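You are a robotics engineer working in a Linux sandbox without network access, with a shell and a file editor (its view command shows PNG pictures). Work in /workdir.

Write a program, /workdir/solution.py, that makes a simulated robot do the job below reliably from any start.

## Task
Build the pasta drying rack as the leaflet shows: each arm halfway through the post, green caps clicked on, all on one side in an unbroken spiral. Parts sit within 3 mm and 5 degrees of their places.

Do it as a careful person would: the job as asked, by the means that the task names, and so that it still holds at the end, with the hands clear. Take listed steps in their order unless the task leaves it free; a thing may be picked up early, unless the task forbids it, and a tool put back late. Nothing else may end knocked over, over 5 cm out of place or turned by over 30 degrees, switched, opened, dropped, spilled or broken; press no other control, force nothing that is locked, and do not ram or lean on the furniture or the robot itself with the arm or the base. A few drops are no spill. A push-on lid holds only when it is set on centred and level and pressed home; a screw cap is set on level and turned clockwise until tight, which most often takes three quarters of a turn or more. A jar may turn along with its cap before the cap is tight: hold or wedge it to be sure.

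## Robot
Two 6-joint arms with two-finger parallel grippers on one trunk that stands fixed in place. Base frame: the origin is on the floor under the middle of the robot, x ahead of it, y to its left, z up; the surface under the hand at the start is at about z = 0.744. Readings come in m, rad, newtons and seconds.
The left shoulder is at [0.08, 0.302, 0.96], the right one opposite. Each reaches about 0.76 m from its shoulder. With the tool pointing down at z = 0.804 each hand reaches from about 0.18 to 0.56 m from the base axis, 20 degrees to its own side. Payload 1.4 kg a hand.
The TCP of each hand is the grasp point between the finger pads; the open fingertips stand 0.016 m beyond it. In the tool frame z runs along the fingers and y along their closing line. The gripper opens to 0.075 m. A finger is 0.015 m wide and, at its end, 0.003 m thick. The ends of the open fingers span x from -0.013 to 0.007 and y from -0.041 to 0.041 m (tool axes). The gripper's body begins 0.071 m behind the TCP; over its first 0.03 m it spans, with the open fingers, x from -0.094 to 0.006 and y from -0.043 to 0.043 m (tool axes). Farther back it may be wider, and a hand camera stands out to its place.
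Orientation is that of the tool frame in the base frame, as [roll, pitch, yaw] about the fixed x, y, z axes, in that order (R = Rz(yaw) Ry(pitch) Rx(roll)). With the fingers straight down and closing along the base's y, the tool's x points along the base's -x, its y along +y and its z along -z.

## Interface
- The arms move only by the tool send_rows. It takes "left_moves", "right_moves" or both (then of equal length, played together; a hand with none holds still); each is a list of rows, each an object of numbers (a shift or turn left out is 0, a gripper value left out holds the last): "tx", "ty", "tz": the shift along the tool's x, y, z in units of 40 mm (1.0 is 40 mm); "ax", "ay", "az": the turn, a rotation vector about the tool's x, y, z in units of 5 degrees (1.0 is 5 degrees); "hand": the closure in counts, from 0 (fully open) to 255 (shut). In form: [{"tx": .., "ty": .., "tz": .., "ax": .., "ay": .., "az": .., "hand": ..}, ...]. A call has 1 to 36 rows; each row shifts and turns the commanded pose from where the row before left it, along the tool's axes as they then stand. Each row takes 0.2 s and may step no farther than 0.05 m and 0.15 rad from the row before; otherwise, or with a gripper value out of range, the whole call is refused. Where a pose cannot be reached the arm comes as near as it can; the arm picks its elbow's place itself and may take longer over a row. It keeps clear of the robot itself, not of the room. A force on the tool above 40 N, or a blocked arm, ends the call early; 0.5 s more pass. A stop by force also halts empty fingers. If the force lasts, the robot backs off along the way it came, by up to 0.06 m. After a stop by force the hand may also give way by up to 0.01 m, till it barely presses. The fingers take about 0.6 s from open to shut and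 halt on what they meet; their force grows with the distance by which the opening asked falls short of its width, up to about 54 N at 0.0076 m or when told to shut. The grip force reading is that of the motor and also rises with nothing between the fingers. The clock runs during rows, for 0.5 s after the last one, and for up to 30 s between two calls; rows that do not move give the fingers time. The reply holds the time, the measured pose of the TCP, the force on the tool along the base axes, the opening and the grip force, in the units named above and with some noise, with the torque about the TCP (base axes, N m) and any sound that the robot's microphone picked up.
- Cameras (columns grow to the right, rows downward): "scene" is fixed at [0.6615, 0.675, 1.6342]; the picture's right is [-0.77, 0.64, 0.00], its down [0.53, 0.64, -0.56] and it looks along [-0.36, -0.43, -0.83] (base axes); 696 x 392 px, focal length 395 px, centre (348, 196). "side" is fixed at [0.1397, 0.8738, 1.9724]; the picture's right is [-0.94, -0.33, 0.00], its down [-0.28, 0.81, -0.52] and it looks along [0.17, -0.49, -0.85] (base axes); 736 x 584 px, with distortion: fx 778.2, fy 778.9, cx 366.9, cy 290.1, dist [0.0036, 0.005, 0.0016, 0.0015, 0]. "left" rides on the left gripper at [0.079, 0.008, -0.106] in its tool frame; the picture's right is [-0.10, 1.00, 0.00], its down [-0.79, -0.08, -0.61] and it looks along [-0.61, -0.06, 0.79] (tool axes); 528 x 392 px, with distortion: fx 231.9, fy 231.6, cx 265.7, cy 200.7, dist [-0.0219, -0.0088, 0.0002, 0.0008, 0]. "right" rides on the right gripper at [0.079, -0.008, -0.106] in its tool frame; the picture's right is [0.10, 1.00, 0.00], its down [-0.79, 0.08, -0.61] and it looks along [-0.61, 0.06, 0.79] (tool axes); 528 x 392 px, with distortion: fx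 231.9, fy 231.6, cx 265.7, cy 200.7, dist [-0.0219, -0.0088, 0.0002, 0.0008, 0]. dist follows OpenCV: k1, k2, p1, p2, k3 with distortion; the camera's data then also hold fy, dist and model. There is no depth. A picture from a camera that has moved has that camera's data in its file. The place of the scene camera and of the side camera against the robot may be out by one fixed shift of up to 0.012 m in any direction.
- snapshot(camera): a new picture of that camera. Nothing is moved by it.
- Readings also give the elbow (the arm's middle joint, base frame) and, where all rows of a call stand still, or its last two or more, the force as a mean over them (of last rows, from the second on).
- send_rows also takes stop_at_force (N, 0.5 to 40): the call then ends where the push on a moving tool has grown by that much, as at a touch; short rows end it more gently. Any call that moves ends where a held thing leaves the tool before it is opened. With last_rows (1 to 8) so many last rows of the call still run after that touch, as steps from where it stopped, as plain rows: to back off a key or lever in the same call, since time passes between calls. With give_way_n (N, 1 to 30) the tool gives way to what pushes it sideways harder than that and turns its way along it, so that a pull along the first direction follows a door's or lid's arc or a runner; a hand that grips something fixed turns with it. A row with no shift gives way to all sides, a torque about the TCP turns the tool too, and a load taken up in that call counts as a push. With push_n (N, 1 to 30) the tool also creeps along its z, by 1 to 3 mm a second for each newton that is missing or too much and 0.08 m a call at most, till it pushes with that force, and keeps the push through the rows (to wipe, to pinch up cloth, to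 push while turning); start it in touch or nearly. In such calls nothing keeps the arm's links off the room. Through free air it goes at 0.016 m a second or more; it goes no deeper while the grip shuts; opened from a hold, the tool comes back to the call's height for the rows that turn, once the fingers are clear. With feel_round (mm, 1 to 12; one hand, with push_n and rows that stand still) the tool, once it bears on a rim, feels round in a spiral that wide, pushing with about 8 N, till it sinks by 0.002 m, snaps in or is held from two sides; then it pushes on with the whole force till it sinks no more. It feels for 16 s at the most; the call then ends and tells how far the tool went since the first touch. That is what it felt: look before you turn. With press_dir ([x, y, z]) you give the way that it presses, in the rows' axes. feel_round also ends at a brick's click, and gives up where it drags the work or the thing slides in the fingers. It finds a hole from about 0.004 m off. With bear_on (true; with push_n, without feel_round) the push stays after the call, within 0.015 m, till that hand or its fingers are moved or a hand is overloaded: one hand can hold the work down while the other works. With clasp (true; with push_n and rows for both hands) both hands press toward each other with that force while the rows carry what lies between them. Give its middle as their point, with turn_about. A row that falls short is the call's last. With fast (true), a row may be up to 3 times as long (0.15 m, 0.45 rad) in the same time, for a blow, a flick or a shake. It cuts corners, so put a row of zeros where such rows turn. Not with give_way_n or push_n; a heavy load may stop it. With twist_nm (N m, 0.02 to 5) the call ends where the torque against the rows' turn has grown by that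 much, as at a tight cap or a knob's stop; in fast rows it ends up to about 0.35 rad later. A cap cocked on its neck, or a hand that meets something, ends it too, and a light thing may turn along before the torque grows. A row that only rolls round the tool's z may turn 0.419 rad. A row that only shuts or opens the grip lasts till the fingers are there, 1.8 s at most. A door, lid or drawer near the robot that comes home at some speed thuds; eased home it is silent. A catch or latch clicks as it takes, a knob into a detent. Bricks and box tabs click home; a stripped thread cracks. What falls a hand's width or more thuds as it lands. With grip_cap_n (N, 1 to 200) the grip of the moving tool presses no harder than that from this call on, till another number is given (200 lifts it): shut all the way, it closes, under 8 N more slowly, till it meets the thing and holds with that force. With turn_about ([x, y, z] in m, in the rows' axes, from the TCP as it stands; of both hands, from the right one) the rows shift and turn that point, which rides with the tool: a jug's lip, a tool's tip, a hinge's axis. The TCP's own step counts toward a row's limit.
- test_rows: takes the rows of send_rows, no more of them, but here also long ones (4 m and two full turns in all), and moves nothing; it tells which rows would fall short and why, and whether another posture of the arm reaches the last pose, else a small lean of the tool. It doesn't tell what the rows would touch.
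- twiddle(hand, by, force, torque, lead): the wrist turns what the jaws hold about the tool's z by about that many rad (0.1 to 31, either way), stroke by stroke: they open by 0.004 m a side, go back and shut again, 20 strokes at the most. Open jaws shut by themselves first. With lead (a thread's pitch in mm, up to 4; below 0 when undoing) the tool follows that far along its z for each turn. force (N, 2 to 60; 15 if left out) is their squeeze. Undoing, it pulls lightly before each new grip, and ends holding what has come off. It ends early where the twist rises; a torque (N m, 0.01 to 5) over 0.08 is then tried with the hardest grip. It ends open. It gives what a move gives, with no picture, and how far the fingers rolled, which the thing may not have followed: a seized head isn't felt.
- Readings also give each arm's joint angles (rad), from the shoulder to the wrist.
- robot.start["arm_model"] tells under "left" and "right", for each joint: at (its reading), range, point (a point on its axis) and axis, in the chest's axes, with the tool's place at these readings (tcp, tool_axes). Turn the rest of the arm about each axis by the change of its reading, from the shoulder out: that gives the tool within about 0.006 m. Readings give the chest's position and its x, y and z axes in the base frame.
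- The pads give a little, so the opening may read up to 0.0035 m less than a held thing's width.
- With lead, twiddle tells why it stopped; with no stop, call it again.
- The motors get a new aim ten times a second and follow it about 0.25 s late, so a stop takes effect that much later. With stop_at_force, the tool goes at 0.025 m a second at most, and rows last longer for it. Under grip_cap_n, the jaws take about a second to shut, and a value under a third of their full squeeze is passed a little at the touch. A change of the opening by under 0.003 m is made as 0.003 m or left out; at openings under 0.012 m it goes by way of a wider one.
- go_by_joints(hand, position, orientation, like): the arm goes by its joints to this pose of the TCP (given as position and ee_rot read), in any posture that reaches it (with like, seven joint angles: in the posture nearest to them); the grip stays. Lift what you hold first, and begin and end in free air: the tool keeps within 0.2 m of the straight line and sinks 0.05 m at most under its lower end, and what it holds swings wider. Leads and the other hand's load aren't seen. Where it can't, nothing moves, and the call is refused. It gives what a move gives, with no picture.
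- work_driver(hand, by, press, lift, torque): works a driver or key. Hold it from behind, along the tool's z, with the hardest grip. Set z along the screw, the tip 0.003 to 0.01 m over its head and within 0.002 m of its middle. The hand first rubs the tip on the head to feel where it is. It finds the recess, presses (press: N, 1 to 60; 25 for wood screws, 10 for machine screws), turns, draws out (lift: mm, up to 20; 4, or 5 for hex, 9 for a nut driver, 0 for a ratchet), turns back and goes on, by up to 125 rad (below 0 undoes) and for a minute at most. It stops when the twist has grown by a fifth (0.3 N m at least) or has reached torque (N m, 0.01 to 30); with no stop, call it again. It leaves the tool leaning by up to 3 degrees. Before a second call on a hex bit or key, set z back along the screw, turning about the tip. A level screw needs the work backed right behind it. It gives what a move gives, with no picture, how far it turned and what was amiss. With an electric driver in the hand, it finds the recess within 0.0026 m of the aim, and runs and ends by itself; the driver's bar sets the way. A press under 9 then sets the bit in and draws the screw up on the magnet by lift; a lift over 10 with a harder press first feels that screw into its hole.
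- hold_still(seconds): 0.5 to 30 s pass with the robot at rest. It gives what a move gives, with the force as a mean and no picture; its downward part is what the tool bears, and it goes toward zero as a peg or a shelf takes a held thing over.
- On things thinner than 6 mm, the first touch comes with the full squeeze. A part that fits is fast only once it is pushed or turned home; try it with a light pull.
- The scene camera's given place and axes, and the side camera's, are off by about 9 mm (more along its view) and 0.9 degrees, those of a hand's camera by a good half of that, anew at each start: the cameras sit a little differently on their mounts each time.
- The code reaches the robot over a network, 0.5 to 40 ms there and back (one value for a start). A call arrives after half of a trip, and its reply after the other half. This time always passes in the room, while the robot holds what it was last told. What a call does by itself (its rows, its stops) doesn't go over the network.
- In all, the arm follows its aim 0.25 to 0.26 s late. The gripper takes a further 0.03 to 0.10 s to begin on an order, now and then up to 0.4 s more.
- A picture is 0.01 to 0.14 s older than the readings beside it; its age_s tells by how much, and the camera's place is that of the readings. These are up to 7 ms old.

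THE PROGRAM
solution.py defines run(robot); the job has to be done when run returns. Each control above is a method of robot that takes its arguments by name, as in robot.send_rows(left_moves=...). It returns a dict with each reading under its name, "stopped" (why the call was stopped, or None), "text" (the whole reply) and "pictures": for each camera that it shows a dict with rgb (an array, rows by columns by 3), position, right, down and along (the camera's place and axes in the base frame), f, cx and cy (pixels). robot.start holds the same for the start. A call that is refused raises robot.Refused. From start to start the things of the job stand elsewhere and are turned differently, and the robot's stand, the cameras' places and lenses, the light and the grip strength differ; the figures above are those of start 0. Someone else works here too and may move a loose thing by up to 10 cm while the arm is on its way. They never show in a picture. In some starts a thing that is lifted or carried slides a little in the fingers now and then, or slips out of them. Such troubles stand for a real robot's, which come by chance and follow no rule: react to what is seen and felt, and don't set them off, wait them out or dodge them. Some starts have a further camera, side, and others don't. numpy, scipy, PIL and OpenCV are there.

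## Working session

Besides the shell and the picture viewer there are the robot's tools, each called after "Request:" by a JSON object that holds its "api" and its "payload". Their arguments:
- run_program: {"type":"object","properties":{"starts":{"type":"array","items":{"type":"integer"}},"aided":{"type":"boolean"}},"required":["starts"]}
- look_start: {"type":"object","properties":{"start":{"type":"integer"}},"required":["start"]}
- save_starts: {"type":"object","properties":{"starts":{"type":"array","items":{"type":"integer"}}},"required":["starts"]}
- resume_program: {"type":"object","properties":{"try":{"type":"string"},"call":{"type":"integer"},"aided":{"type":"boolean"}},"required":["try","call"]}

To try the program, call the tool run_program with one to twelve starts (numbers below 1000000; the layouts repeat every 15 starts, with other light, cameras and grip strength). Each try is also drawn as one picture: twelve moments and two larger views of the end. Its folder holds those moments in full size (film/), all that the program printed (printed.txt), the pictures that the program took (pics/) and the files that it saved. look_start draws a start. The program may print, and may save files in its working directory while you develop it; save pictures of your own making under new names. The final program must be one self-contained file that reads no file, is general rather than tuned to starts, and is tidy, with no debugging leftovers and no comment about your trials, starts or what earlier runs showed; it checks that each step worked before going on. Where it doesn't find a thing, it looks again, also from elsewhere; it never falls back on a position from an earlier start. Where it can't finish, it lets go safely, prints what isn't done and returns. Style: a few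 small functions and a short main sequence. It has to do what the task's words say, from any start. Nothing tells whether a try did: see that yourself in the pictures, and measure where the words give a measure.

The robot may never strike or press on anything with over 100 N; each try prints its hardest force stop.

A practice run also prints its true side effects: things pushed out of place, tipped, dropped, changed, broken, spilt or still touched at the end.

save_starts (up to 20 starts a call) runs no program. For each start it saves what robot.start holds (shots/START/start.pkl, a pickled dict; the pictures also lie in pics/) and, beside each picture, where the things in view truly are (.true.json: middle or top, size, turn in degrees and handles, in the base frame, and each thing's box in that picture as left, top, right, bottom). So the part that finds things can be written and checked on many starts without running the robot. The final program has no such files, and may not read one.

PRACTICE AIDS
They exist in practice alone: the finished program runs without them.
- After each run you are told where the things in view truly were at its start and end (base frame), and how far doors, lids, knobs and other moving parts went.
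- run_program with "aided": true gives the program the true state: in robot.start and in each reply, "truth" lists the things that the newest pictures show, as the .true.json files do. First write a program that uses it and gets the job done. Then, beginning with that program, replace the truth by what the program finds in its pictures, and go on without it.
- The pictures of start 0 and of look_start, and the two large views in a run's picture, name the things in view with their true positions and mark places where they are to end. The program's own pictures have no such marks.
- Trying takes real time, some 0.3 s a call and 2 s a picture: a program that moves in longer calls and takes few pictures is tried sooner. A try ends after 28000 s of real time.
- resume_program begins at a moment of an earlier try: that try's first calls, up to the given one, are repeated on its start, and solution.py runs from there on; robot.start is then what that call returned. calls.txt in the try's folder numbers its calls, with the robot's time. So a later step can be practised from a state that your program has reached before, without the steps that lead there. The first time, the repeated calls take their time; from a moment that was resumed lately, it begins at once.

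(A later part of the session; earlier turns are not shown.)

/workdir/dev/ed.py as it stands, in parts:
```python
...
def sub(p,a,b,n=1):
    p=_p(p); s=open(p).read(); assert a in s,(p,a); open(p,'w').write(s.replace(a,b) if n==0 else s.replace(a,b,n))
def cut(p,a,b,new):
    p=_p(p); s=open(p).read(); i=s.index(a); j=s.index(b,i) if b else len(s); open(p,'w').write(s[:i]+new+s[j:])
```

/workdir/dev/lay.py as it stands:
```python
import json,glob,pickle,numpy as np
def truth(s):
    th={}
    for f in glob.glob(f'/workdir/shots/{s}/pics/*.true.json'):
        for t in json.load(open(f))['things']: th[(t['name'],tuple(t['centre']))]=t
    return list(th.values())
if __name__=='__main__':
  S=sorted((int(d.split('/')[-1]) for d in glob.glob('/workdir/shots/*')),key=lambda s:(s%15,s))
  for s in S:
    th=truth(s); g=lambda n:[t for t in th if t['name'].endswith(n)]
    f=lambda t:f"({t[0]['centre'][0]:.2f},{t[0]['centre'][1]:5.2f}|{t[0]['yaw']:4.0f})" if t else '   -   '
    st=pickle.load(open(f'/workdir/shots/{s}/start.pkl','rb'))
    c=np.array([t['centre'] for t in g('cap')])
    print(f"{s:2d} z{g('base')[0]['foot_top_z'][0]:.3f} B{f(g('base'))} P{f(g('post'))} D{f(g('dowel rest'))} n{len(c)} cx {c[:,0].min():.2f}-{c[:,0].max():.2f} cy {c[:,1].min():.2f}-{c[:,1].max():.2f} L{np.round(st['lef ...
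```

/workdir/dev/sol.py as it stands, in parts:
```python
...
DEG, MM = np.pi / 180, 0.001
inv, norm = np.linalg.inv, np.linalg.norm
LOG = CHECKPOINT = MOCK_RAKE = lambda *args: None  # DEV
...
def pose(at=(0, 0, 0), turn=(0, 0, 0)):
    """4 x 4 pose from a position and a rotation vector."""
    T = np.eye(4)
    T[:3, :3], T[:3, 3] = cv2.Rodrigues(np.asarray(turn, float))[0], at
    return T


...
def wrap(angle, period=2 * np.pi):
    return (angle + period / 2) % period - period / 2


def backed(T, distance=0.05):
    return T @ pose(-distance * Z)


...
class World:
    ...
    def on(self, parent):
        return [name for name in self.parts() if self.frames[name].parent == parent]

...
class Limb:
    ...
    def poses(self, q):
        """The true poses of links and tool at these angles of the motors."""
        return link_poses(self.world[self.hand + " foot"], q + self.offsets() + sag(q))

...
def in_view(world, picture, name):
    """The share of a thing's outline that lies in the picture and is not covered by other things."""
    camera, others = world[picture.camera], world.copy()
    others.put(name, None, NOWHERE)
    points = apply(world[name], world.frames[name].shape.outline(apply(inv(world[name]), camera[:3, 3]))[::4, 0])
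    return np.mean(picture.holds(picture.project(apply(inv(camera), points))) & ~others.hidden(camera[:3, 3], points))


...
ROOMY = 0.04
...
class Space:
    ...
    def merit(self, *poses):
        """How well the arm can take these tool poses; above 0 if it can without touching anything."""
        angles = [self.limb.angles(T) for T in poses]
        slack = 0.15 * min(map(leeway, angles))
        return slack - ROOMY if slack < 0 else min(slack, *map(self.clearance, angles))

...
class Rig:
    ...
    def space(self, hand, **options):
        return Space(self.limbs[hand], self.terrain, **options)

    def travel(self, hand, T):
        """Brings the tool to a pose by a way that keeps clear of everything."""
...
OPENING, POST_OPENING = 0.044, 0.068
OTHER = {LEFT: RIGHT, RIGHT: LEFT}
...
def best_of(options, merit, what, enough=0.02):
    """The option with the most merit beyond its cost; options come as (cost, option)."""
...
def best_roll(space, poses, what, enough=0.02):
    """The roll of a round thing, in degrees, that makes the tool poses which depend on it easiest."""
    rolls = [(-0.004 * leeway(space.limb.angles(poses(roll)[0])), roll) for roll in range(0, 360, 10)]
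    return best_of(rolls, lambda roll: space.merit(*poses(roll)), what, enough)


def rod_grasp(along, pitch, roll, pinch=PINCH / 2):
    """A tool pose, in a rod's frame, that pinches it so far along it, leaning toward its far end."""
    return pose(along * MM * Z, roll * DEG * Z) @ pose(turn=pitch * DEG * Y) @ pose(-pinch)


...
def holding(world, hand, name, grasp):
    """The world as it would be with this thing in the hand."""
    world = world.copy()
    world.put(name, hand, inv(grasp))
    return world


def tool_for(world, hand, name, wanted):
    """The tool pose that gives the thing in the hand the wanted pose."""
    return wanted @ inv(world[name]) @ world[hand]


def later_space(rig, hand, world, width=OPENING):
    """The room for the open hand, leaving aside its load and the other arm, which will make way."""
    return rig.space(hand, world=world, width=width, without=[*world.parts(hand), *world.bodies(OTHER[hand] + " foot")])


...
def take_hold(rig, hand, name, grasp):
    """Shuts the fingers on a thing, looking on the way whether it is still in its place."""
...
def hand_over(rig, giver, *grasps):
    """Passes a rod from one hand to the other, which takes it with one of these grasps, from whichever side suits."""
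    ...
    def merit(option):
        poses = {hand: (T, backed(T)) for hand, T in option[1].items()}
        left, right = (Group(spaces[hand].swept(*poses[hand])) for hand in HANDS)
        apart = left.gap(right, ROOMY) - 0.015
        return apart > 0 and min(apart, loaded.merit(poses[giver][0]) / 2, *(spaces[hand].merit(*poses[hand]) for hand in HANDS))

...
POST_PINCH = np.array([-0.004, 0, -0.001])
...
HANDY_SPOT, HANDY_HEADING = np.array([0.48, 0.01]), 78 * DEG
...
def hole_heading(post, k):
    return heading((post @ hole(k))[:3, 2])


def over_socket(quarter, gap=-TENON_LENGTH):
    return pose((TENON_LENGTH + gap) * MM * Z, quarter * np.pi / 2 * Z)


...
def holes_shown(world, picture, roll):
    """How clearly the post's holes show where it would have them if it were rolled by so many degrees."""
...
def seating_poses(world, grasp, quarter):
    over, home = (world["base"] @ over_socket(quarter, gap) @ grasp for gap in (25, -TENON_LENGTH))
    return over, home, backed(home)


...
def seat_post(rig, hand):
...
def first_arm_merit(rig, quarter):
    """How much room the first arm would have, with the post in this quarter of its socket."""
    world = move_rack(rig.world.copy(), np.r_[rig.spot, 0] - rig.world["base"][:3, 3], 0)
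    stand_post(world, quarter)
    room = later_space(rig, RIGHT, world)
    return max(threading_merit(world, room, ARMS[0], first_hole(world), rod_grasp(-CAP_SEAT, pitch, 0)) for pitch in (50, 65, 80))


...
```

```bash
cd /workdir && cat src/l_caps.py; cat dev/harness.py
```

```text
# ---------------------------------------------------------------- caps

MOUTH = pose(-CAP_HALF * MM * Z, np.pi * X)
CAP_DEPTH = ARM_TIP + CAP_HALF - CAP_SEAT
PLAY_ON_ARM = spread((0.1, 0.1, 0.3), (0.3, 0.3, 1000))


def on_tip(depth, roll):
    return pose((ARM_TIP + CAP_HALF - depth) * MM * Z, roll * DEG * Z)


def capping_poses(arm_pose, grasp, roll):
    near, home = (arm_pose @ on_tip(depth, roll) @ grasp for depth in (-30, CAP_DEPTH))
    return near, home, backed(home)


def cap_grasps(world, cap, hand=LEFT):
    """Grasps of a cap that stands on the table, with their costs."""
    at = world[cap][:3, 3]
    yaw = heading(at - FOOT[hand][:3, 3])
    return [(abs(pitch - 70) * 1e-4 + abs(aside) * 4e-5,
             inv(world[cap]) @ tool_pose(at + 0.001 * Z, yaw + aside * DEG, pitch * DEG) @ pose(-PINCH))
            for pitch in (110, 95, 80, 70, 60, 50, 44, 38) for aside in (0, -25, 25, -50, 50, -75, 75)]


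def loose_caps(world):
    return [cap for cap in CAPS if cap in world.on("table")]


def plan_cap(rig, arm):
    """The loose cap, and the grasp, that suit an arm best."""
    world, space = rig.world, later_space(rig, LEFT, rig.world)

    def merit(option):
        cap, grasp = option
        now = 2 * picking_merit(space, world[cap] @ grasp)
        return now > 0 and min(now, max(space.merit(*capping_poses(world[arm], grasp, roll)) for roll in range(0, 360, 15)) + 0.004)

    options = [(cost, (cap, grasp)) for cap in loose_caps(world) for cost, grasp in cap_grasps(world, cap)]
    return best_of(options, merit, "take a cap", 0.015)


def squeeze(rig, arm, force):
    """Both hands push toward each other along an arm."""
    tip, along = (rig.world[arm] @ TIP)[:3, 3], rig.world[arm][:3, 2]
    rig.follow({hand: [limb.wanted] * 3 for hand, limb in rig.limbs.items()},
               {hand: (tip, -SIDE[hand] * force * along) for hand in HANDS})


def press_cap(rig, arm):
    """Presses the cap in the left hand onto an arm, which the right hand holds against it, until it clicks."""
    world, cap, room = rig.world, rig.held(LEFT), later_space(rig, LEFT, rig.world)
    grasp = inv(world[cap]) @ world[LEFT]
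    roll = best_roll(room, functools.partial(capping_poses, world[arm], grasp), "put on " + cap)

    def tool(depth):
        return tool_for(world, LEFT, cap, world[arm] @ on_tip(depth, roll))

    rig.travel(LEFT, tool(-30))
    hold_end(rig, RIGHT, arm, HEAD)
    world.attach(arm, RIGHT)
    world.loosen(arm, spread(0.7, (0.4, 0.4, 0)))
    rig.check(LEFT, [cap], 3)
    rig.check(RIGHT, [])
    rig.glide(LEFT, tool(-12))
    CHECKPOINT(rig, f'cap{arm[-1]}_lined')  # DEV
    rig.clicked = False
    feel_in(rig, LEFT, LEFT, arm, on_tip(0, roll) @ MOUTH, MOUTH, depth=10, force=0.5)
    rig.glide(LEFT, tool(CAP_DEPTH), push=TOUCHING)
    before = {hand: world[hand][:3, 3] for hand in HANDS}
    for force in range(6, 43, 6):
        if not rig.clicked and all(norm(world[hand][:3, 3] - before[hand]) < 0.018 for hand in HANDS):
            squeeze(rig, arm, force)
            LOG('  squeeze', force, offset(world[arm], world[cap])[:3] / MM, rig.reply['left_ft_force'], rig.reply['right_ft_force'])  # DEV
    squeeze(rig, arm, 0)
    if not rig.clicked:
        raise Setback(cap + " did not click on")
    world.put(cap, arm, on_tip(CAP_DEPTH, 0))
    world.seat(cap, arm, on_tip(CAP_DEPTH, 0), PLAY_ON_ARM)
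    let_go(rig, LEFT)
    rig.check(LEFT, [cap], 3)
    centre_and_let_go(rig, RIGHT, arm, moved=2)


def mount_cap(rig, k):
    arm = rig.threaded[k]
    if not rig.world.on(arm):
        if not rig.held(LEFT):
            pick(rig, LEFT, *facing(rig, k, (70, 125), (107 if k % 3 else 87, 100), lambda: plan_cap(rig, arm)))
        press_cap(rig, arm)


# ---------------------------------------------------------------- bringing the caps to hand

CAP_PLACE, CAP_REACH = np.array([0.52, 0.36]), 0.65
STANDING = pose(CAP_HALF * MM * Z)


def handy_ground(rig):
    return (norm(GRID - FOOT[LEFT][:2, 3], axis=2) < CAP_REACH) & ~racks_ground(rig)


def awkward_caps(rig):
    """The caps that are far out or in the rack's way, nearest first."""
    caps = [cap for cap in loose_caps(rig.world) if not handy_ground(rig)[cells(rig.world[cap][:3, 3])]]
    return sorted(caps, key=lambda cap: norm(rig.world[cap][:3, 3] - FOOT[LEFT][:3, 3]))


def moving_grasp(rig, hand, cap):
    """A grasp with which this hand can take a cap, if there is one."""
    space = later_space(rig, hand, rig.world)
    with contextlib.suppress(NoWay):
        return best_of(cap_grasps(rig.world, cap, hand), lambda grasp: 2 * picking_merit(space, rig.world[cap] @ grasp),
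                       "move " + cap, 0.015)
    return None


def gather_caps(rig):
    """Sets awkward caps down in handy places; those that only the right hand can take go by way of the base."""
    world = rig.world
    for cap in [*world.on(LEFT), *world.on(RIGHT), *awkward_caps(rig)]:
        for hand in (LEFT, RIGHT, LEFT):
            if cap in awkward_caps(rig) and not rig.held(hand) and (grasp := moving_grasp(rig, hand, cap)) is not None:
                pick(rig, hand, cap, grasp)
            if rig.held(LEFT) in CAPS:
                put_down(rig, LEFT, bare_places(rig, rig.held(LEFT), STANDING, CAP_PLACE, racks_ground(rig)))
            if rig.held(RIGHT) in CAPS:
                put_down(rig, RIGHT, [(0, world["base"] @ pose(0.065 * side, turn * DEG * Z) @ STANDING)
                                      for side in [max((X, Y, -X, -Y), key=lambda side: side @ world["base"][1, :3])]
                                      for turn in range(0, 360, 15)])


def way_to_go(rig):
    """For each cell, how far a cap has to slide from there, round what is in the way, to handy ground."""
    room = distance_to(footprint(body for name, body in rig.world.bodies("table").items() if name not in CAPS))
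    free = (room > 0.014) & (rig.terrain.height < 0.02) & (rig.terrain.inland > 0.02)
    reached, way = handy_ground(rig) & free, 2 * np.maximum(0.032 - room, 0)
    for _ in range(40):
        way += 0.01 * ~reached
        reached = grown(reached, 0.012) & free
    return way


def rake(rig, cap):
    """Draws a cap nearer with the arm in the left hand, whose head slides on the table and serves as a hook."""
    world, arm, at, way = rig.world, rig.held(LEFT), rig.world[cap][:3, 3], way_to_go(rig)
    whole, sweeping, hand_alone = rig.space(LEFT), rig.space(LEFT, without=CAPS), rig.space(LEFT, without=[arm])

    def beside(slant):
        return pose(at, (heading(at - FOOT[LEFT][:3, 3]) + slant * DEG) * Z)

    def pull(slant, angle, length):
        return beside(slant)[:3, :3] @ [-np.sin(angle * DEG), np.sign(slant) * np.cos(angle * DEG), 0] * length * MM

    def tool(slant, roll, shift):
        laid = pose(turn=-87.5 * DEG * Y) @ pose(0.102 * Z, roll * DEG * Z)
        return tool_for(world, LEFT, arm, pose(shift - pull(slant, 0, ARM_RADIUS + CAP_RADIUS)) @ beside(slant) @ laid)

    @functools.cache
    def starting_merit(slant, roll):
        start = tool(slant, roll, pull(slant, 0, -12) + 0.01 * Z)
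        return whole.merit(start, raised(start))

    def merit(option):
        end = raised(tool(*option), 0.01) if starting_merit(*option[:2]) > 0.003 else None
        return end is not None and min(starting_merit(*option[:2]), sweeping.merit(end, raised(end)), hand_alone.merit(end))

    options = []
    for slant, angle, length in itertools.product([*range(-85, -19, 5), *range(20, 86, 5)], (0, 20, 40, 55), (60, 40, 25)):
        track = way[cells(at + np.linspace(0, pull(slant, angle, length), 6))]
        if track[-1] < track[0] and track.max() < track[0] + 0.015:
            options += [(0.2 * track[-1] + 3e-5 * abs(angle - 15), (slant, roll, pull(slant, angle, length)))
                        for roll in range(0, 360, 10)]
    slant, roll, shift = best_of(options, merit, "rake in " + cap, 0.008)
    LOG('rake', slant, roll, at[:2] // MM, shift[:2] // MM)  # DEV
    rig.travel(LEFT, raised(tool(slant, roll, pull(slant, 0, -12))))
    rig.check(LEFT, [arm, cap], 3, if_in_view=True)
    start, touch, end = (tool(slant, roll, step - 0.002 * Z) for step in (pull(slant, 0, -12), 0, shift))
    rig.glide(LEFT, raised(start, 0.027))
    rig.glide(LEFT, start, touch, end, pose(pull(slant, 20, -8)) @ end, speed=0.025, push=TOUCHING)
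    withdraw(rig, LEFT, raised(world[LEFT]))
    MOCK_RAKE(rig, cap, shift)  # DEV
    for name in awkward_caps(rig):
        world.put(name, "table", NOWHERE)
    survey(rig, loose_things(world))


def rake_any(rig):
    """Makes one stroke at a cap that the left hand cannot take; tells whether there was one to make."""
    for cap in awkward_caps(rig):
        if moving_grasp(rig, LEFT, cap) is None:
            with contextlib.suppress(NoWay):
                rake(rig, cap)
                return True
    return False


def fetch_far_caps(rig, arm, k):
    """The arm that is meant for hole k first serves the left hand as a rake for caps beyond its reach."""
    gather_caps(rig)
    for _ in range(3):
        if any(moving_grasp(rig, LEFT, cap) is None for cap in awkward_caps(rig)):
            hand_over(rig, RIGHT, BY_THE_TIP[0])
            strokes = next(count for count in itertools.count() if count == 12 or not rake_any(rig))
            regrip_arm(rig, arm, k)
            gather_caps(rig)
            if not strokes:
                return
"""dev logging for real runs: out.txt, shots.pkl (pictures+world before fit), ck_*.pkl checkpoints; cfg.py chooses steps/resume"""
import pickle,sys,os,time,traceback,numpy as np,cv2,copy,runpy
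def install(G):
    G=G['run'].__globals__; globals().update({k:v for k,v in G.items() if k[:2]!='__'})
    G['run']=lambda robot:run_dev(G,robot)
def short(n): return ''.join(w[0] if not w[-1].isdigit() else w for w in n.split())
def wstate(w): return {n:(f.parent,f.reading,f.local,f.seat) for n,f in w.frames.items()},w.covariance.copy()
def wload(w,st):
    for n,v in st[0].items(): f=w.frames[n]; f.parent,f.reading,f.local=v[:3]; f.seat=v[3] if len(v)>3 else None
    w.covariance=np.array(st[1],float); w.known={}
class Spy:
    def __init__(s,robot): s.r=robot; s.start=robot.start; s.n=0; s.truth=robot.start.get('truth'); s.Refused=robot.Refused; s.t=0
    def __getattr__(s,name):
        def call(**kw):
            r=getattr(s.r,name)(**kw); s.n+=1; s.truth=r.get('truth') or s.truth; s.t=r.get('time_s',s.t)
            if name!='snapshot' and hasattr(s,'rig'): pickle.dump(dict(n=s.n,name=name,kw=kw,r={k:v for k,v in r.items() if k!='pictures'},aim={h:l.aim for h,l in s.rig.limbs.items()}),s.calls); s.calls.flush()
            if name=='snapshot': s.pic=r['pictures'][kw['camera']]; return r
            h=kw.get('hand') or ('left' if 'left_moves' in kw else 'right'); rows=kw.get(h+'_moves',[])
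            ex=[l for l in r['text'].split('\n') if l and not l.startswith(('left_','right_','time_s','chest','left joints','right joints'))]
            print(f"    #{s.n} t{s.t:.0f} {name[:4]} {h[0]} n{len(rows)}",*[k for k in kw if k[-5:]!='moves' and name=='send_rows'],np.array(r[h+'_position'])*1e3,'F',r[h+'_ft_force'],'w',r[h+'_grip_width'],*(['!!',ex] if ex else []),*(['STOP',r['stopped']] if r['stopped'] else []))
            return r
        return call
def errors(w,th,names):
    out=[]
    for n in names:
        T=[t for t in th or [] if t['name'].endswith(n.split()[0])]
        if not T: continue
        c=apply(w[n],w.frames[n].shape.centre); t=min(T,key=lambda t:norm(c-t['centre']))
        if norm(c-t['centre'])<.04 or n in('base','post'): out.append(f"{short(n)}{np.round((c-t['centre'])/MM).astype(int).tolist()}".replace(' ','')+(f"y{t['yaw']:.0f}t{t['tilt']:.0f}" if n in('base','post') else ''))
    return ' '.join(out)
def run_dev(G,robot):
    np.set_printoptions(precision=1,suppress=True,linewidth=200)
    cfg=runpy.run_path('/workdir/dev/cfg.py'); out=sys.stdout; sys.stdout=open('out.txt','w',buffering=1)
    spy=Spy(robot); S=int(os.getcwd().split('start')[-1].split('_')[0]); first=0; cur=[0]; t0=time.time()
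    if cfg.get('RESUME'):
        d=os.path.dirname(cfg['RESUME']); st=pickle.load(open(cfg['RESUME'],'rb')); spy.start=pickle.load(open(d+'/start.pkl','rb'))
    pickle.dump(dict(spy.start),open('start.pkl','wb'))
    rig=spy.rig=Rig(spy); spy.calls=open('calls.pkl','wb'); shots=open('shots.pkl','wb'); G['LOG']=print
    if cfg.get('RESUME'):
        wload(rig.world,st['world']); rig.__dict__.update(st['rig']); rig.terrain.__dict__.update(st['terrain']); first=st['step']; spy.n=st['n']
        for h in HANDS: rig.limbs[h].__dict__.update(st[h])
    def checkpoint(rig,tag):
        st=dict(world=wstate(rig.world),rig={k:v for k,v in rig.__dict__.items() if k not in('robot','world','terrain','limbs')},terrain=rig.terrain.__dict__,step=cur[0],n=spy.n)
        for h in HANDS: st[h]={k:v for k,v in rig.limbs[h].__dict__.items() if k!='world'}
        st['rig']['reply']=dict(rig.reply); pickle.dump(st,open(f'ck_{spy.n}_{tag}.pkl','wb'))
    G['CHECKPOINT']=checkpoint; pic0=Rig.picture; fit0=G['fit']; depth=[0]
    def picture(self,camera):
        p=pic0(self,camera); a,b=wstate(self.world); pickle.dump(dict(n=spy.n,cam=camera,pic=spy.pic,world=(a,b.astype(np.float32)),truth=spy.truth),shots); shots.flush(); return p
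    def fit(w,p,names,*a,**k):
        depth[0]+=1
        try: sh=fit0(w,p,names,*a,**k)
        finally: depth[0]-=1
        if w is rig.world and not depth[0]:
            key=[n for n in sh if w.frames[n].parent in HANDS or n in('base','post')]; sh0=sh; sh={n:v for n,v in sh.items() if n in key or v<.5 or w.rides_on(n,'base')}
            print(f'   see#{spy.n}',p.camera[:5],' '.join(f'{short(n)}:{v*100:.0f}' for n,v in sh.items()),'|',errors(w,spy.truth,key)); sh=sh0
        return sh
    Rig.picture=picture; G['fit']=fit
    try:
        if 'experiment' in cfg: cfg['experiment'](G,rig,spy,S); return
        for i,(step,*args) in list(enumerate(STEPS))[first:cfg.get('LAST')]:
            cur[0]=i; print(f'STEP {i} {step.__name__} {args} call {spy.n} t {spy.t:.0f} real {time.time()-t0:.0f}'); checkpoint(rig,f'step{i}')
            persist(rig,step,*args)
        cur[0]+=1; checkpoint(rig,'end'); print('END',file=out)
    except Exception as e:
        traceback.print_exc(file=sys.stdout); print('FAILED step',cur[0],repr(e)[:150],file=out)
```

```bash
cd /workdir && cat dev/t41.py dev/all.sh dev/e dev/rep.sh; cat dev/t37.py | head -30; cd dev; timeout 500 python3 t41.py 023_start9008 v 2>&1 | tail -40
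```

```text
"""replay the first survey of real runs offline: t41.py RUNGLOB"""
from t26 import *
sol.TRACE=lambda *a:0
for d in sorted(glob.glob('../runs/'+sys.argv[1])):
    run=d.split('/')[-1]; st=pickle.load(open(d+'/start.pkl','rb')); f=open(d+'/shots.pkl','rb'); ck=pickle.load(open(glob.glob(d+'/ck_*step1.pkl')[0],'rb'))
    rig=Rig(Fake(st)); L=[]; sol.LOG=lambda *a:L.append(a); t=time.time()
    while True:
        e=pickle.load(f)
        if e['n']>ck['n']: break
        rig.robot.snapshot=lambda camera:dict(pictures={camera:e['pic']}); study(rig,rig.picture(e['cam']),AS_LAID_OUT)
    w=rig.world; r=offset(ck['world'][0]['post'][2],w.frames['post'].local)[3:]/DEG
    print(run[9:],'roll',r.round(),round(time.time()-t),'H',' '.join(f'{a[1] or ""}:{(a[3]-a[4])*10:.0f}' for a in L if 'holes' in a[0]),*[n[0]+' '+' '.join(f'{(a[2]-a[3])*100:.0f}' for a in L if 'flip' in a[0] and a[1]==n) for n in('post','arm rest')],flush=True)
    if len(sys.argv)>2: print([a[1:] for a in L if 'holes' in a[0] or a[1]=='post'])
#!/bin/bash
cd /workdir/dev; export OPENBLAS_NUM_THREADS=1
timeout 570 python3 mock.py "${1:-[0,30,1,31,2,32,3,18,4,19,5,35,80,6,21]}" > ../tmp/o1 2>&1 &
timeout 570 python3 mock.py "${2:-[81,7,8,9,10,25,40,11,12,13,28,118,14,29]}" > ../tmp/o2 2>&1; wait; cat ../tmp/o1 ../tmp/o2 | cut -c1-260
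#!/bin/bash
# edit script from stdin (kept in tmp/edit.py), then build
[ "$1" = again ] || { echo "import sys; sys.path.insert(0,'/workdir/dev')"; echo "from ed import *"; cat; } > /workdir/tmp/edit.py
rm -rf /workdir/tmp/src_bak; cp -r /workdir/src /workdir/tmp/src_bak
python3 /workdir/tmp/edit.py 2>&1 | tail -4 | cut -c1-300; [ ${PIPESTATUS[0]} = 0 ] || { cp /workdir/tmp/src_bak/* /workdir/src/; exit 1; }
python3 /workdir/dev/build.py && python3 -m py_compile /workdir/solution.py
#!/bin/bash
for d in /workdir/runs/$1_*; do echo "== ${d##*start}"; awk '/^STEP/{s=$2} /see#/{match($0,/#[0-9]+/); n=substr($0,RSTART,RLENGTH)} /SETBACK|NO VIEW|  slid|forget/ && s>0 {print "  s" s, n, $0} /^off/{o=o "|" $0} END{gsub(/off|\[[0-9], [^]]*\]/,"",o); gsub(/ +/," ",o); if(o)print "  " o}' $d/out.txt | sed "s/SETBACK //; s/Setback//; s/'//g" | cut -c1-${2:-150}; done
from t27 import *
import glob
def load(run,tag):
    ck=pickle.load(open(sorted(glob.glob(f'../runs/{run}/ck_*{tag}.pkl'))[0],'rb')); st=pickle.load(open(f'../runs/{run}/start.pkl','rb'))
    rig=Rig(Fake(st)); harness.wload(rig.world,ck['world']); rig.__dict__.update(ck['rig']); rig.terrain.__dict__.update(ck['terrain'])
    rig.robot=Fake(dict(st,**{k:v for k,v in rig.reply.items() if k!='pictures'}))
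    for h in HANDS: rig.limbs[h].__dict__.update(ck[h]); rig.limbs[h].aim_known=False; rig.limbs[h].trim*=0; rig.robot.w[h]=rig.limbs[h].width
    return rig,st
if __name__=='__main__':
    ims=[]; seen=set()
    for d in sorted(glob.glob('../runs/'+sys.argv[1]))[::-1]:
        run=d.split('/')[-1]; s=int(run.split('start')[1])
        if s in seen or not glob.glob(d+'/ck_*step1.pkl'): continue
        seen.add(s); rig,st=load(run,'step1'); rig.terrain.add(rig.world,Picture('scene',st['pictures']['scene'],rig.casts['scene'])); rig.spot=None
        im=plan_view(rig)[::3,::3].copy(); im[...,2]=np.maximum(np.clip(rig.terrain.height*940,0,255)[::-1,::-1],(im[...,1]>200)*255); cv2.putText(im,str(s),(5,190),0,.6,(0,255,255)); ims.append(im)
    while len(ims)%4: ims.append(ims[0]*0)
    cv2.imwrite('../tmp/a.png',np.vstack([np.hstack(ims[i:i+4]) for i in range(0,len(ims),4)]))
9008 roll [   0. -180.   -0.] 11 H :17 165:15 170:16 :12 :0 60:-2 p -20 a 
[('post', array([0.425, 0.23 ]), np.float64(0.59)), ('post', array([0.425, 0.23 ]), np.float64(0.77)), ('post', array([0.465, 0.225]), np.float64(0.57)), ('post', array([0.465, 0.225]), np.float64(0.77)), ('post', array([0.445, 0.235]), np.float64(0.83)), ('post', array([0.445, 0.235]), np.float64(0.89)), ('post', array([ 0.49 , -0.295]), np.float64(0.33)), ('post', array([ 0.49 , -0.295]), np.float64(0.33)), (0, np.float32(1.2), np.float32(1.2), np.float32(-0.52)), (165, np.float32(1.05), np.float32(0.9), np.float32(-0.56)), ('post', array([0.425, 0.24 ]), np.float64(0.84)), ('post', array([0.425, 0.24 ]), np.float64(0.83)), ('post', array([0.465, 0.235]), np.float64(0.85)), ('post', array([0.465, 0.235]), np.float64(0.83)), (170, np.float32(1.05), np.float32(0.9), np.float32(-0.69)), (0, np.float32(0.9), np.float32(0.9), np.float32(-0.33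)), (0, np.float32(0.0), np.float32(0.0), np.float32(0.0)), ('post', array([0.405, 0.23 ]), np.float64(0.78)), ('post', array([0.405, 0.23 ]), np.float64(0.86)), ('post', array([0.445, 0.235]), np.float64(0.8)), ('post', array([0.445, 0.235]), np.float64(0.7)), ('post', np.float64(0.797522779706835), 1), (60, np.float32(-0.27), np.float32(-0.52), np.float32(-0.33))]
```

```bash
cd /workdir && dev/e <<'E'
sub('e','''    """How well some parts fit a picture, going by their shares and by how much of them is in view."""
    return np.mean([shares.get(part, 0) * min(1, 1.25 * in_view(world, picture, part)) for part in parts])''',
'''    """How well some parts fit a picture, going by their shares, by how much of them is in view and by the post's holes."""
    holes = max(holes_shown(world, picture, roll) for roll in range(0, 180, 10)) if parts == ["post"] else 0
    return np.mean([shares.get(part, 0) * min(1, 1.25 * in_view(world, picture, part)) for part in parts]) + min(0.15 * holes, 0.1)''')
E
cd dev; export OPENBLAS_NUM_THREADS=1; (timeout 550 python3 t41.py '022_*' > ../tmp/o1 2>&1 & timeout 550 python3 t41.py '023_*' > ../tmp/o2 2>&1; wait); cat ../tmp/o1 ../tmp/o2
```

```text
16 roll [ 0. -0. -0.] 12 H :20 :19 :18 :5 :17 :2 p  a 
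18 roll [-0.  0.  0.] 13 H :19 5:10 :15 :17 165:8 :18 165:13 p  a 
21 roll [-0.  0.  0.] 12 H :19 :14 10:15 175:14 :17 170:14 :19 p  a 
27 roll [-0.  0.  0.] 12 H 10:14 175:10 :7 :11 :18 :18 5:15 5:15 :0 p  a 
28 roll [-0.  0.  0.] 13 H :20 :10 :5 :13 :18 175:16 170:17 5:11 :0 p  a 
34 roll [-0.  0.  0.] 13 H :15 :15 :19 10:8 :17 165:13 p  a 
55 roll [ 0. -0. -0.] 16 H 10:14 :11 :2 170:14 :10 p  a -27
58 roll [-0.  0.  0.] 13 H :19 5:12 10:14 :18 :8 p  a 
80 roll [ 0. -0. -0.] 13 H :19 :14 10:14 :19 :14 5:14 10:12 p -34 a -27
81 roll [-0.  0.  0.] 15 H :19 :10 :15 :17 :14 170:14 5:14 p  a -24
10014 roll [ 0. -0. -0.] 12 H 5:15 :16 :5 5:15 160:3 p  a 
1003 roll [-0.  0.  0.] 12 H 5:15 :10 :7 :13 :17 175:16 :18 5:12 :0 p  a 
20006 roll [-0.  0.  0.] 12 H :19 5:15 10:14 :19 :12 :17 :4 p  a -22
2010 roll [-0.  0.  0.] 14 H 5:14 10:14 15:14 :0 5:14 :0 p  a -30 -17
3001 roll [-0.  0.  0.] 10 H :19 :19 170:15 :5 :18 :2 p  a 
30014 roll [-0.  0.  0.] 11 H :18 :19 5:14 170:12 :0 5:14 165:4 p  a 
4007 roll [ 0. -0. -0.] 10 H :17 5:14 :17 :5 5:14 165:4 p  a 
5013 roll [ 0. -0. -0.] 14 H :18 5:10 :15 :17 165:8 :19 170:15 p  a 
6004 roll [ 0. -0. 90.] 12 H :19 10:15 170:14 :12 :2 :17 165:7 p  a 
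7010 roll [ 0. -0. -0.] 12 H :14 170:14 15:13 :5 :19 165:7 p  a 
8016 roll [ 0. -0. -0.] 12 H :16 10:15 15:14 :12 10:15 :2 p  a 
9008 roll [-0.  0.  0.] 12 H :17 165:15 170:16 :12 :0 :18 :2 p  a 
```

```bash
cd /workdir && dev/all.sh "['023_start1003','022_start28',43,0,30,1,31,2,32,3,18]" "[81,7,8,9,10,25,40,11,12,13,28]"
```

```text
023_start1003 step 4 no way to thread arm 5 @mount_first_arm>mount_arm>facing>plan_arm>threading_grasp t 98 n 53 cpu 11 [475  45  18 197] [(0, 114)] [] rake 0 over [15] moved 2 low [('seat the post', 4)]
022_start28 OK t 1196 n 554 cpu 99 [470  40  21 206] [(0, 113)] [-66, 40, -130, -83, 40] rake 4 over [15, 16, 12, 16, 12, 16, 12, 16, 12, 14, 12, 16, 12] moved 3 low []
flipped 43 step 4 no way to hold arm 0 for threading @mount_first_arm>mount_arm>fetch_far_caps>regrip_arm t 272 n 123 cpu 26 [470  40  20 214] [(0, 114)] [] rake 4 over [15, 16, 12, 16, 12, 16] moved 2 low [('seat the post', 4), ('take an arm', 6), ('thread ar
0 OK t 857 n 421 cpu 54 [440 125  13 240] [(0, 88)] [-41, 40, 8, -122, -47, -9, -9, 40] rake 0 over [] moved 1 low [('take an arm', 6), ('thread arm 5', 6)]
30 OK t 826 n 402 cpu 61 [440   5  14 245] [(0, 87)] [-40, 40, -130, -84, 40] rake 0 over [] moved 1 low []
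1 OK t 769 n 365 cpu 43 [485 -44  14 255] [(0, 40)] [47, -130, -74, 40] rake 0 over [] moved 0 low []
31 OK t 807 n 394 cpu 54 [520  10  22 200] [(0, 40)] [47, -130, -84, 40] rake 0 over [] moved 2 low []
2 OK t 865 n 425 cpu 63 [515  30  15 195] [(0, 106)] [-59, 40, -130, -93, 40] rake 0 over [] moved 3 low []
32 OK t 860 n 416 cpu 58 [470  -9  17 242] [(0, 106)] [-59, 40, -130, -84, 40] rake 0 over [] moved 3 low []
3 OK t 804 n 394 cpu 61 [480   0  37 285] [(0, 38)] [39, 9, 19, -130, -83, 40] rake 0 over [] moved 1 low []
81 OK t 1014 n 488 cpu 61 [515  30  38 138] [(1, 53)] [51, -27, 40, -130, -83, 40] rake 1 over [15, 15, 16, 12] moved 3 low []
7 OK t 831 n 403 cpu 51 [490 -34  14 180] [(0, 97)] [-50, 40, -130, -84, 40] rake 0 over [] moved 1 low []
8 OK t 850 n 413 cpu 58 [515  30  37 305] [(0, 114)] [-67, 40, -130, -93, 40] rake 0 over [] moved 2 low []
9 OK t 873 n 424 cpu 55 [520   5  34 255] [(0, 114)] [-67, 40, -130, -83, 40] rake 0 over [] moved 3 low []
10 OK t 865 n 418 cpu 69 [495 -14  15 274] [(0, 104)] [-57, 40, -131, -83, 40] rake 0 over [] moved 3 low []
25 OK t 932 n 457 cpu 65 [515  -9  41 195] [(0, 104)] [-57, 40, -130, -83, 40] rake 0 over [15] moved 5 low []
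40 OK t 866 n 425 cpu 60 [515  -9  18 235] [(0, 104)] [-57, 40, -130, -83, 40] rake 0 over [] moved 3 low []
11 OK t 878 n 427 cpu 62 [485 -64  12 245] [(0, 100)] [-53, 40, -130, -74, 40] rake 0 over [] moved 3 low []
12 OK t 899 n 434 cpu 45 [490 -29  12 149] [(0, 83)] [-36, 40, -130, -74, 40] rake 0 over [15] moved 3 low []
```

```bash
cd /workdir && dev/e <<'E'
sub('j','''def seating_merit(rig, hand, grasp):
    room = later_space(rig, hand, holding(rig.world, hand, "post", grasp), POST_OPENING)
    return max(room.merit(*seating_poses(rig.world, grasp, quarter)) for quarter in range(4))


def take_post(rig):''','''def handy_quarters(rig):
    """The ways round in which the post can stand in its socket and leave room for threading the first arm."""
    merits = [np.clip(first_arm_merit(rig, quarter), 0, 0.012) for quarter in (0, 1)]
    LOG('  quarters', np.array(merits) / MM)  # DEV
    return [quarter for quarter in range(4) if merits[quarter % 2] == max(merits)]


def seating_merit(rig, quarters, hand, grasp):
    room = later_space(rig, hand, holding(rig.world, hand, "post", grasp), POST_OPENING)
    return max(room.merit(*seating_poses(rig.world, grasp, quarter)) for quarter in quarters)


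def take_post(rig, quarters):''')
sub('j','seating_merit(rig, *option)','seating_merit(rig, quarters, *option)')
cut('j','def seat_post(rig, hand):','    rig.travel(hand, tool(25))','''def seat_post(rig, hand, quarters):
    world, room, watcher = rig.world, later_space(rig, hand, rig.world, POST_OPENING), OTHER[hand]
    grasp = inv(world["post"]) @ world[hand]
    options = [(0.005 * abs(wrap(hole_heading(world["base"] @ over_socket(quarter), 0) - HANDY_HEADING, np.pi)), quarter)
               for quarter in quarters]
    quarter = best_of(options, lambda quarter: room.merit(*seating_poses(world, grasp, quarter)), "seat the post", 0.025)

    def tool(gap):
        return tool_for(world, hand, "post", world["base"] @ over_socket(quarter, gap))

''')
cut('j','''    world = rig.world
    if "post" in world.on("table"):''','''    if "post" not in world.on("base"):''','''    world, quarters = rig.world, handy_quarters(rig)
    if "post" in world.on("table"):
        take_post(rig, quarters)
    for _ in range(3):
        hand = world.frames["post"].parent
        if hand in HANDS:
            grasp = inv(world["post"]) @ world[hand]
            if seating_merit(rig, quarters, hand, grasp) > 0.004:
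                seat_post(rig, hand, quarters)
            else:
                hand_over(rig, hand, rod_grasp(*((125, 92) if grasp[2, 3] > 0.18 else (240, 115)), 0, POST_PINCH),
                          later_merit=functools.partial(seating_merit, rig, quarters, OTHER[hand]))
''')
sub('i','''def best_roll(space, poses, what, enough=0.02):''','''def best_roll(space, poses, what, wished=lambda roll: ROOMY):''')
sub('i','''    return best_of(rolls, lambda roll: space.merit(*poses(roll)), what, enough)''',
'''    return best_of(rolls, lambda roll: (now := space.merit(*poses(roll))) > 0 and min(now, max(wished(roll), 0.006)), what)''')
sub('i','def hand_over(rig, giver, *grasps):','def hand_over(rig, giver, *grasps, later_merit=lambda grasp: ROOMY):')
sub('i','''    def taking(roll):
        T = world[name] @ pose(turn=roll * DEG * Z) @ grasp
        return T, backed(T)
''','''    def rolled(roll):
        return pose(turn=roll * DEG * Z) @ grasp

    def taking(roll):
        return world[name] @ rolled(roll), backed(world[name] @ rolled(roll))
''')
sub('i','''taking, "take over " + name)
    take_hold(rig, taker, name, pose(turn=roll * DEG * Z) @ grasp)''','''taking, "take over " + name, lambda roll: later_merit(rolled(roll)))
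    take_hold(rig, taker, name, rolled(roll))''')
E
grep -n "best_roll" src/*.py; cat dev/ed.py; dev/all.sh "['023_start1003',43,25]" "[28,12,0,118]"
```

```text
src/i_handling.py:27:def best_roll(space, poses, what, wished=lambda roll: ROOMY):
src/i_handling.py:184:    roll = best_roll(rig.space(taker, width=opening(name)), taking, "take over " + name, lambda roll: later_merit(rolled(roll)))
src/l_caps.py:54:    roll = best_roll(room, functools.partial(capping_poses, world[arm], grasp), "put on " + cap)
import glob
def _p(p): return glob.glob(f'/workdir/src/{p}_*.py')[0] if len(p)==1 else p
def sub(p,a,b,n=1):
    p=_p(p); s=open(p).read(); assert a in s,(p,a); open(p,'w').write(s.replace(a,b) if n==0 else s.replace(a,b,n))
def cut(p,a,b,new):
    p=_p(p); s=open(p).read(); i=s.index(a); j=s.index(b,i) if b else len(s); open(p,'w').write(s[:i]+new+s[j:])
023_start1003 step 11 no way to take an arm @mount_arm>facing>plan_arm t 860 n 404 cpu 61 [475  45  18 197] [(1, 54)] [50, -27, 40, -130, -83, 23, 19] rake 4 over [15, 16, 12, 16, 12, 16, 12] moved 3 low [('take an arm', 5), ('thread arm 4', 5), ('NO VIEW arm 
flipped 43 OK t 1197 n 558 cpu 99 [470  40  20 214] [(1, 54)] [50, -28, 40, -130, -83, 40] rake 4 over [15, 16, 12, 16, 12, 16, 12, 14, 12, 16, 12] moved 3 low []
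25 OK t 932 n 457 cpu 57 [515  -9  41 195] [(0, 104)] [-57, 40, -130, -83, 40] rake 0 over [15] moved 5 low []
28 OK t 1181 n 539 cpu 96 [470  40  21 214] [(0, 113)] [-66, 40, -130, -83, 40] rake 5 over [15, 16, 12, 12, 16, 12, 16, 12, 14, 12, 16, 12] moved 2 low []
12 OK t 899 n 434 cpu 46 [490 -29  12 149] [(0, 83)] [-36, 40, -130, -74, 40] rake 0 over [15] moved 3 low []
0 OK t 857 n 421 cpu 60 [440 125  13 240] [(0, 88)] [-41, 40, 8, -122, -47, -9, -9, 40] rake 0 over [] moved 1 low [('take an arm', 6), ('thread arm 5', 6)]
118 OK t 824 n 404 cpu 48 [455 -19  15 232] [(0, 69)] [-22, 40, -130, -83, 40] rake 0 over [] moved 1 low []
```

```bash
cd /workdir && dev/e <<'E'
sub('j','0, 0.012) for quarter in (0, 1)','0, 0.02) for quarter in (0, 1)')
E
cd dev; cat t27.py t38.py; OPENBLAS_NUM_THREADS=1 timeout 500 python3 t27.py "['023_start1003']" 12 | tail -3 | cut -c1-300
```

```text
"""run the mock until NoWay, then show the terrain and the limiting constraints: t27.py START"""
from t17 import *
import collections
def plan_view(rig,f='../tmp/a.png'):
    w=rig.world; im=np.zeros((*GRID.shape[:2],3),np.uint8); im[rig.terrain.bare]=(120,70,30); im[...,2]=np.clip(rig.terrain.height*1500,0,255)
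    if rig.spot is not None: im[racks_ground(rig),1]=110
    im[footprint(w.bodies('table').values())]=(255,255,255); im=cv2.resize(im[::-1,::-1],None,fx=3,fy=3,interpolation=0); cv2.imwrite(f,im); return im
if __name__=='__main__':
  patch(); ims=[]; fit0=sol.fit; m0=Space.merit; b0=sol.best_of; rec=[]
  def merit(sp,*P): rec.append((sp,P)); return m0(sp,*P)
  def bo(*a,**k): rec.clear(); return b0(*a,**k)
  r0=sol.rake
  def rk(*a):
    try: r0(*a)
    except NoWay as e: raise Setback(str(e))
  sol.rake=rk; Space.merit=merit; sol.best_of=bo
  for s in eval(sys.argv[1]):
    sol.fit=fit0; rig=make(s); sol.fit=lambda *a,**k:0
    try:
        for step,*a in sol.STEPS[:int(sys.argv[2])]: step(rig,*a)
    except Setback as e:
        print(s,e,len(rec)); c=collections.defaultdict(list)
        for sp,P in rec[::max(1,len(rec)//600)]:
            ys=[why(sp,T,1) for T in P]; y=next((y for y in ys if y[0]=='J'),None) or min(ys,key=lambda y:y[1]); c[y[0],y[2]].append(y[1])
        if 'clear way' in str(e) or 'no room' in str(e):
            tb=e.__traceback__
            while tb.tb_next: tb=tb.tb_next
            L=tb.tb_frame.f_locals; print(L['ends'],L['least'],[why(L['self'],L['self'].limb.poses(q)[-1],1) for q in np.linspace(*L['ends'],3)])
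        print([(c,(rig.world[c][:2,3]*1e3).round()) for c in awkward_caps(rig)])
        print({k:(len(v),max(v)) for k,v in c.items()})
    ims.append(plan_view(rig))
  cv2.imwrite('../tmp/a.png',np.hstack(ims))
from t27 import *
from t26 import real,shots
import re
run='022_start28'; st,S=shots(run)
L=open(f'../runs/{run}/out.txt').read().split('\n'); i=[k for k,l in enumerate(L) if 'take back' in l][1]; n=int(re.search(r'see#(\d+)',[l for l in L[:i] if 'see#' in l][-1])[1])
n=min(k for k in S if k>n); rig=real(run,n); w=rig.world; rig.terrain.add(w,Picture('scene',st['pictures']['scene'],rig.casts['scene']))
patch(); park(rig,RIGHT); print(rig.held(LEFT),[(c,(w[c][:2,3]*1e3).round()) for c in awkward_caps(rig)])
m0=Space.merit; rec=[]
def merit(sp,*P): rec.append((sp,P)); return m0(sp,*P)
Space.merit=merit
def summary():
    c=collections.defaultdict(list)
    for sp,P in rec[::max(1,len(rec)//600)]:
        ys=[why(sp,T,1) for T in P]; y=next((y for y in ys if y[0]=='J'),None) or min(ys,key=lambda y:y[1]); c[y[0],y[2]].append(y[1])
    print({k:(len(v),max(v)) for k,v in c.items()}); rec.clear()
cap=awkward_caps(rig)[0]; print(moving_grasp(rig,LEFT,cap) is None); summary(); sol.LOG=print
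im=plan_view(rig); way=way_to_go(rig); im[...,1]=np.maximum((im[...,0]>200)*255,cv2.resize(np.uint8(np.clip(way*1500,0,200))[::-1,::-1],None,fx=3,fy=3,interpolation=0)); cv2.imwrite('../tmp/a.png',cv2.resize(im[60:330,250:620],None,fx=2,fy=2))
try: rake(rig,cap)
except NoWay as e: print(e); summary()
023_start1003 no way to take an arm 231
[]
{('J', 5): (186, 0), ('J', 2): (11, 0), ('J', 3): (4, 0), ('r', ('PALM', 'TRUNK', 0)): (7, -29), ('r', ('f1', 'TRUNK', 0)): (21, -23), ('r', ('l3', 'TRUNK', 0)): (1, -92), ('r', ('f2', 'TRUNK', 0)): (1, -92)}
```

View /workdir/tmp/a.png

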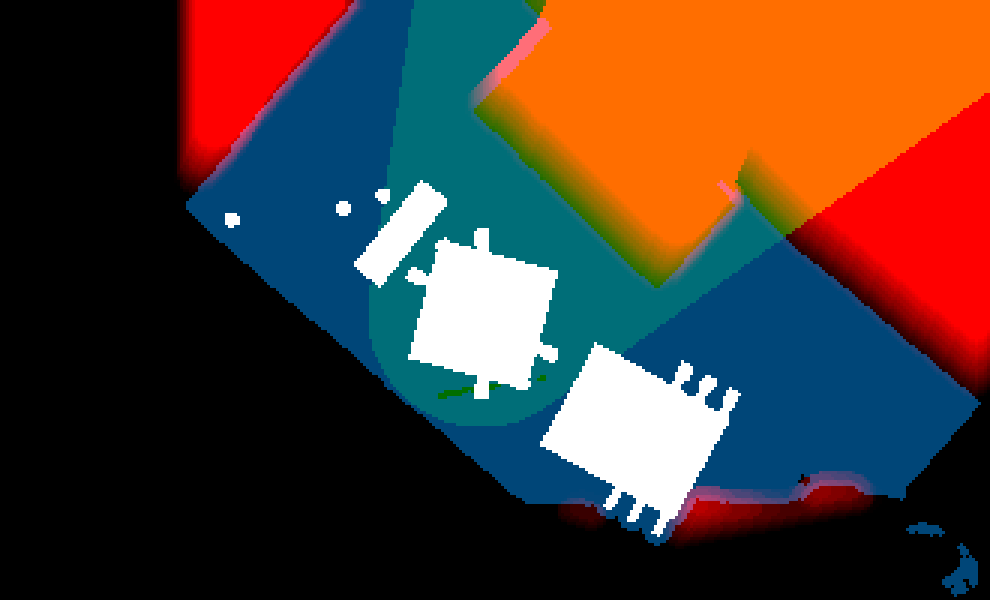

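```bash
cd /workdir/dev; cat mock.py; OPENBLAS_NUM_THREADS=1 timeout 500 python3 mock.py "['023_start1003']" v | grep -E "best|ARM|turn " | tail -32 | cut -c1-120
```

```text
"""kinematics-only dry run of the planning on saved starts: python3 mock.py "[starts]" [v]"""
from cal import *
import cal,types,traceback,harness,os
from lay import truth
sol.TRACE=lambda *a:0
class Fake:
    Refused=RuntimeError
    def __init__(s,st):
        s.start=st; s.aim={h:tool_reading(st,h) for h in HANDS}; s.q={h:joints(FOOT[h],s.aim[h]) for h in HANDS}; s.w=dict.fromkeys(HANDS,.075); s.t=0; s.n=0
    def reply(s,text=''):
        r=dict(stopped=None,text=text,time_s=s.t); s.n+=1
        for h in HANDS:
            T=link_poses(FOOT[h],s.q[h])[-1]; r[h+'_position']=T[:3,3]; r[h+'_ee_rot']=Rotation.from_matrix(T[:3,:3]).as_euler('xyz'); r[h+'_grip_width']=s.w[h]; r[h+'_joint angles']=s.q[h]; r[h+'_ft_force']=[0,0,0]
        return r
    def go_by_joints(s,hand,position,orientation,**k): s.aim[hand]=link_poses(FOOT[hand],s.q[hand])[-1]; return s.reply()
    def hold_still(s,seconds): s.t+=seconds; return s.reply()
    def send_rows(s,**kw):
        for h in HANDS:
            for r in kw.get(h+'_moves',[]):
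                v=np.array([r.get(k,0) for k in('tx','ty','tz','ax','ay','az')])*np.repeat([.04,5*DEG],3); assert norm(v[:3])<.05 and norm(v[3:])<.15,v
                s.aim[h]=s.aim[h]@pose(v[:3],v[3:]); a=joints(FOOT[h],s.aim[h]); s.q[h]=np.clip(s.q[h],a-STICTION,a+STICTION); s.t+=.2
                if 'hand' in r: s.w[h]=.075*(1-r['hand']/255)
        s.t+=.5; return s.reply('snap' if len(kw)==2 else '')
def make(s):
    if isinstance(s,str):
        import t37; rig,st=t37.load(s,'step1'); rig.terrain.add(rig.world,Picture('scene',st['pictures']['scene'],rig.casts['scene'])); return rig
    st=pickle.load(open(f'/workdir/shots/{s}/start.pkl','rb')); rig=Rig(Fake(st)); w=rig.world; f=f'/workdir/tmp/mock{s}.pkl'
    if not os.path.exists(f):
        for c in ["scene","side","left","right"]*2: study(rig,Picture(c,st['pictures'][c],rig.casts[c]),AS_LAID_OUT)
        for t in truth(s):
            if t['name']=='drying rack post' and missing(w,['post']): w.put('post','table',pose([*t['centre'][:2],0],(t['yaw']+90)*DEG*Z)@lying_post(33,[90])[0])
        for c,t in zip(CAPS,[t for t in truth(s) if t['name']=='arm end cap']): w.put(c,'table',pose([*t['centre'][:2],.011]))
        rig.terrain.add(w,Picture('scene',st['pictures']['scene'],rig.casts['scene']))
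        pickle.dump((harness.wstate(w),rig.terrain.__dict__),open(f,'wb'))
    a,rig.terrain.__dict__=pickle.load(open(f,'rb')); harness.wload(w,a)
    if w['arm 0'][0,2]<0: w.put('arm rest','table',w.frames['arm rest'].local@pose(turn=np.pi*Z)); print('flipped',end=' ')
    rig.terrain.bare|=grown(footprint(w.bodies('table').values()),.045); rig.terrain.add(w,Picture('scene',st['pictures']['scene'],rig.casts['scene']))
    return rig
def check(rig,camera,names,moved=1,if_in_view=0):
    if not names or if_in_view: return
    rig.robot.t+=.5; w=rig.world; o=Outline(w,Picture(camera,rig.robot.start['pictures'][camera]),names); w.covariance*=.3
    bad=[n for i,n in enumerate(names) if (o.owners==i).sum()<6]
    if bad: raise Setback(f'unseen {bad} by {camera}')
grip0=Rig.grip
def grip(rig,hand,width):
    grip0(rig,hand,width or (.038 if rig.limbs[hand].width>.06 else .02)); rig.limbs[hand].shut=width==0; return rig.limbs[hand].width
def feel(rig,hand,camera,target,entry,tip,depth,force):
    w=rig.world; rig.check(camera,[rig.held(hand),target]); rig.glide(hand,tool_for(w,hand,rig.held(hand),w[target]@entry@pose(.008*Z)@inv(tip)))
def slid(w,p,n,a):
    w=w.copy(); w.loosen(n,spread(1,0)); return 1,w
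def patch():
    Rig.check=check; Rig.grip=grip; sol.feel_in=feel; Limb.strain=lambda *a:0; Rig.picture=lambda *a:0; sol.TRIES=1; sol.slid_to_fit=slid
    keep={}
    def mr(rig,cap,d):
        keep.update({c:rig.world.frames[c].local for c in awkward_caps(rig)}); keep[cap]=pose(d)@keep[cap]
    def sv(rig,*a,**k):
        park(rig,*HANDS)
        while keep: c,T=keep.popitem(); rig.world.put(c,'table',T)
    sol.survey=sv; sol.MOCK_RAKE=mr
if __name__=='__main__':
  patch(); fit0=sol.fit
  for s in eval(sys.argv[1]):
    sol.fit=fit0; sol.LOG=lambda *a:0; t=time.time(); rig=make(s); L=[]; sol.fit=lambda *a,**k:0
    sol.LOG=lambda *a:L.append(a) if a[0].strip() not in('settle','find','centre','centre end','thread','swing','squeeze','post miss','slide') else 0
    try:
        for i,(step,*args) in enumerate(sol.STEPS): L.append(('STEP',i,round(rig.robot.t),round(time.time()-t))); step(rig,*args)
        res='OK'
    except Setback as e: res=f'step {i} {e} @'+'>'.join(f.name for f in traceback.extract_tb(e.__traceback__)[1:] if f.name not in('persist','best_of','<lambda>'))
    if len(sys.argv)>2: print(' '.join(('\n' if a[0]=='STEP' else '')+' '.join(map(str,a)) for a in L))
    print(s,res,'t',round(rig.robot.t),'n',rig.robot.n,'cpu',round(time.time()-t),*[np.hstack(a[1:]).astype(int) for a in L if a[0]=='spot'],[a[1:] for a in L if a[0]=='ARM'][:1],[a[1] for a in L if a[0]=='turn' and abs(a[1])>5],'rake',sum(a[0]=='rake' for a in L),'over',[a[2][0] for a in L if 'take over' in str(a)],'moved',sum('put down' in str(a) for a in L),'low',[(a[1],a[2][0]) for a in L if 'best' in a[0] and a[2][0]<7],flush=True)
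STEP 1 2 0   best move cap 5 (15, 2)   best put down cap 5 (7, 0)   best move cap 5 (15, 0)   best put down cap 5 (7, 1)
STEP 2 44 4   quarters [20.  0.]   best take the post (12, 4)   best hand over post (18, -3)   best take over post (15, 
STEP 4 96 12 ARM 1 54   best thread arm 5 (20, 0)   best take an arm (16, 6)   best hand over arm 5 (18, -3)   best take
STEP 5 314 32 ARM 0 24 turn 50   best turn the rack (1000, 2)   best turn the rack (1000, 0) turn 0   best take an arm (
STEP 6 398 39 ARM 1 104 
STEP 7 398 39 ARM 2 134 turn -27   best turn the rack (1000, 0)   best turn the rack (1000, 0) turn 0   best thread arm 
STEP 8 516 49   best take a cap (15, 0)   best put on cap 1 (16, -1)   best hold arm 3 (11, 0) 
STEP 9 562 51   best take a cap (15, 1)   best put on cap 2 (16, -1)   best hold arm 5 (11, 0) 
STEP 10 607 53 turn 40   best turn the rack (1000, 0)   best turn the rack (1000, 0) turn 0   best take a cap (15, 0)   
STEP 11 692 56 ARM 3 177 turn -130   best turn the rack (357, 0)   best turn the rack (785, 0)   best turn the rack (643
```

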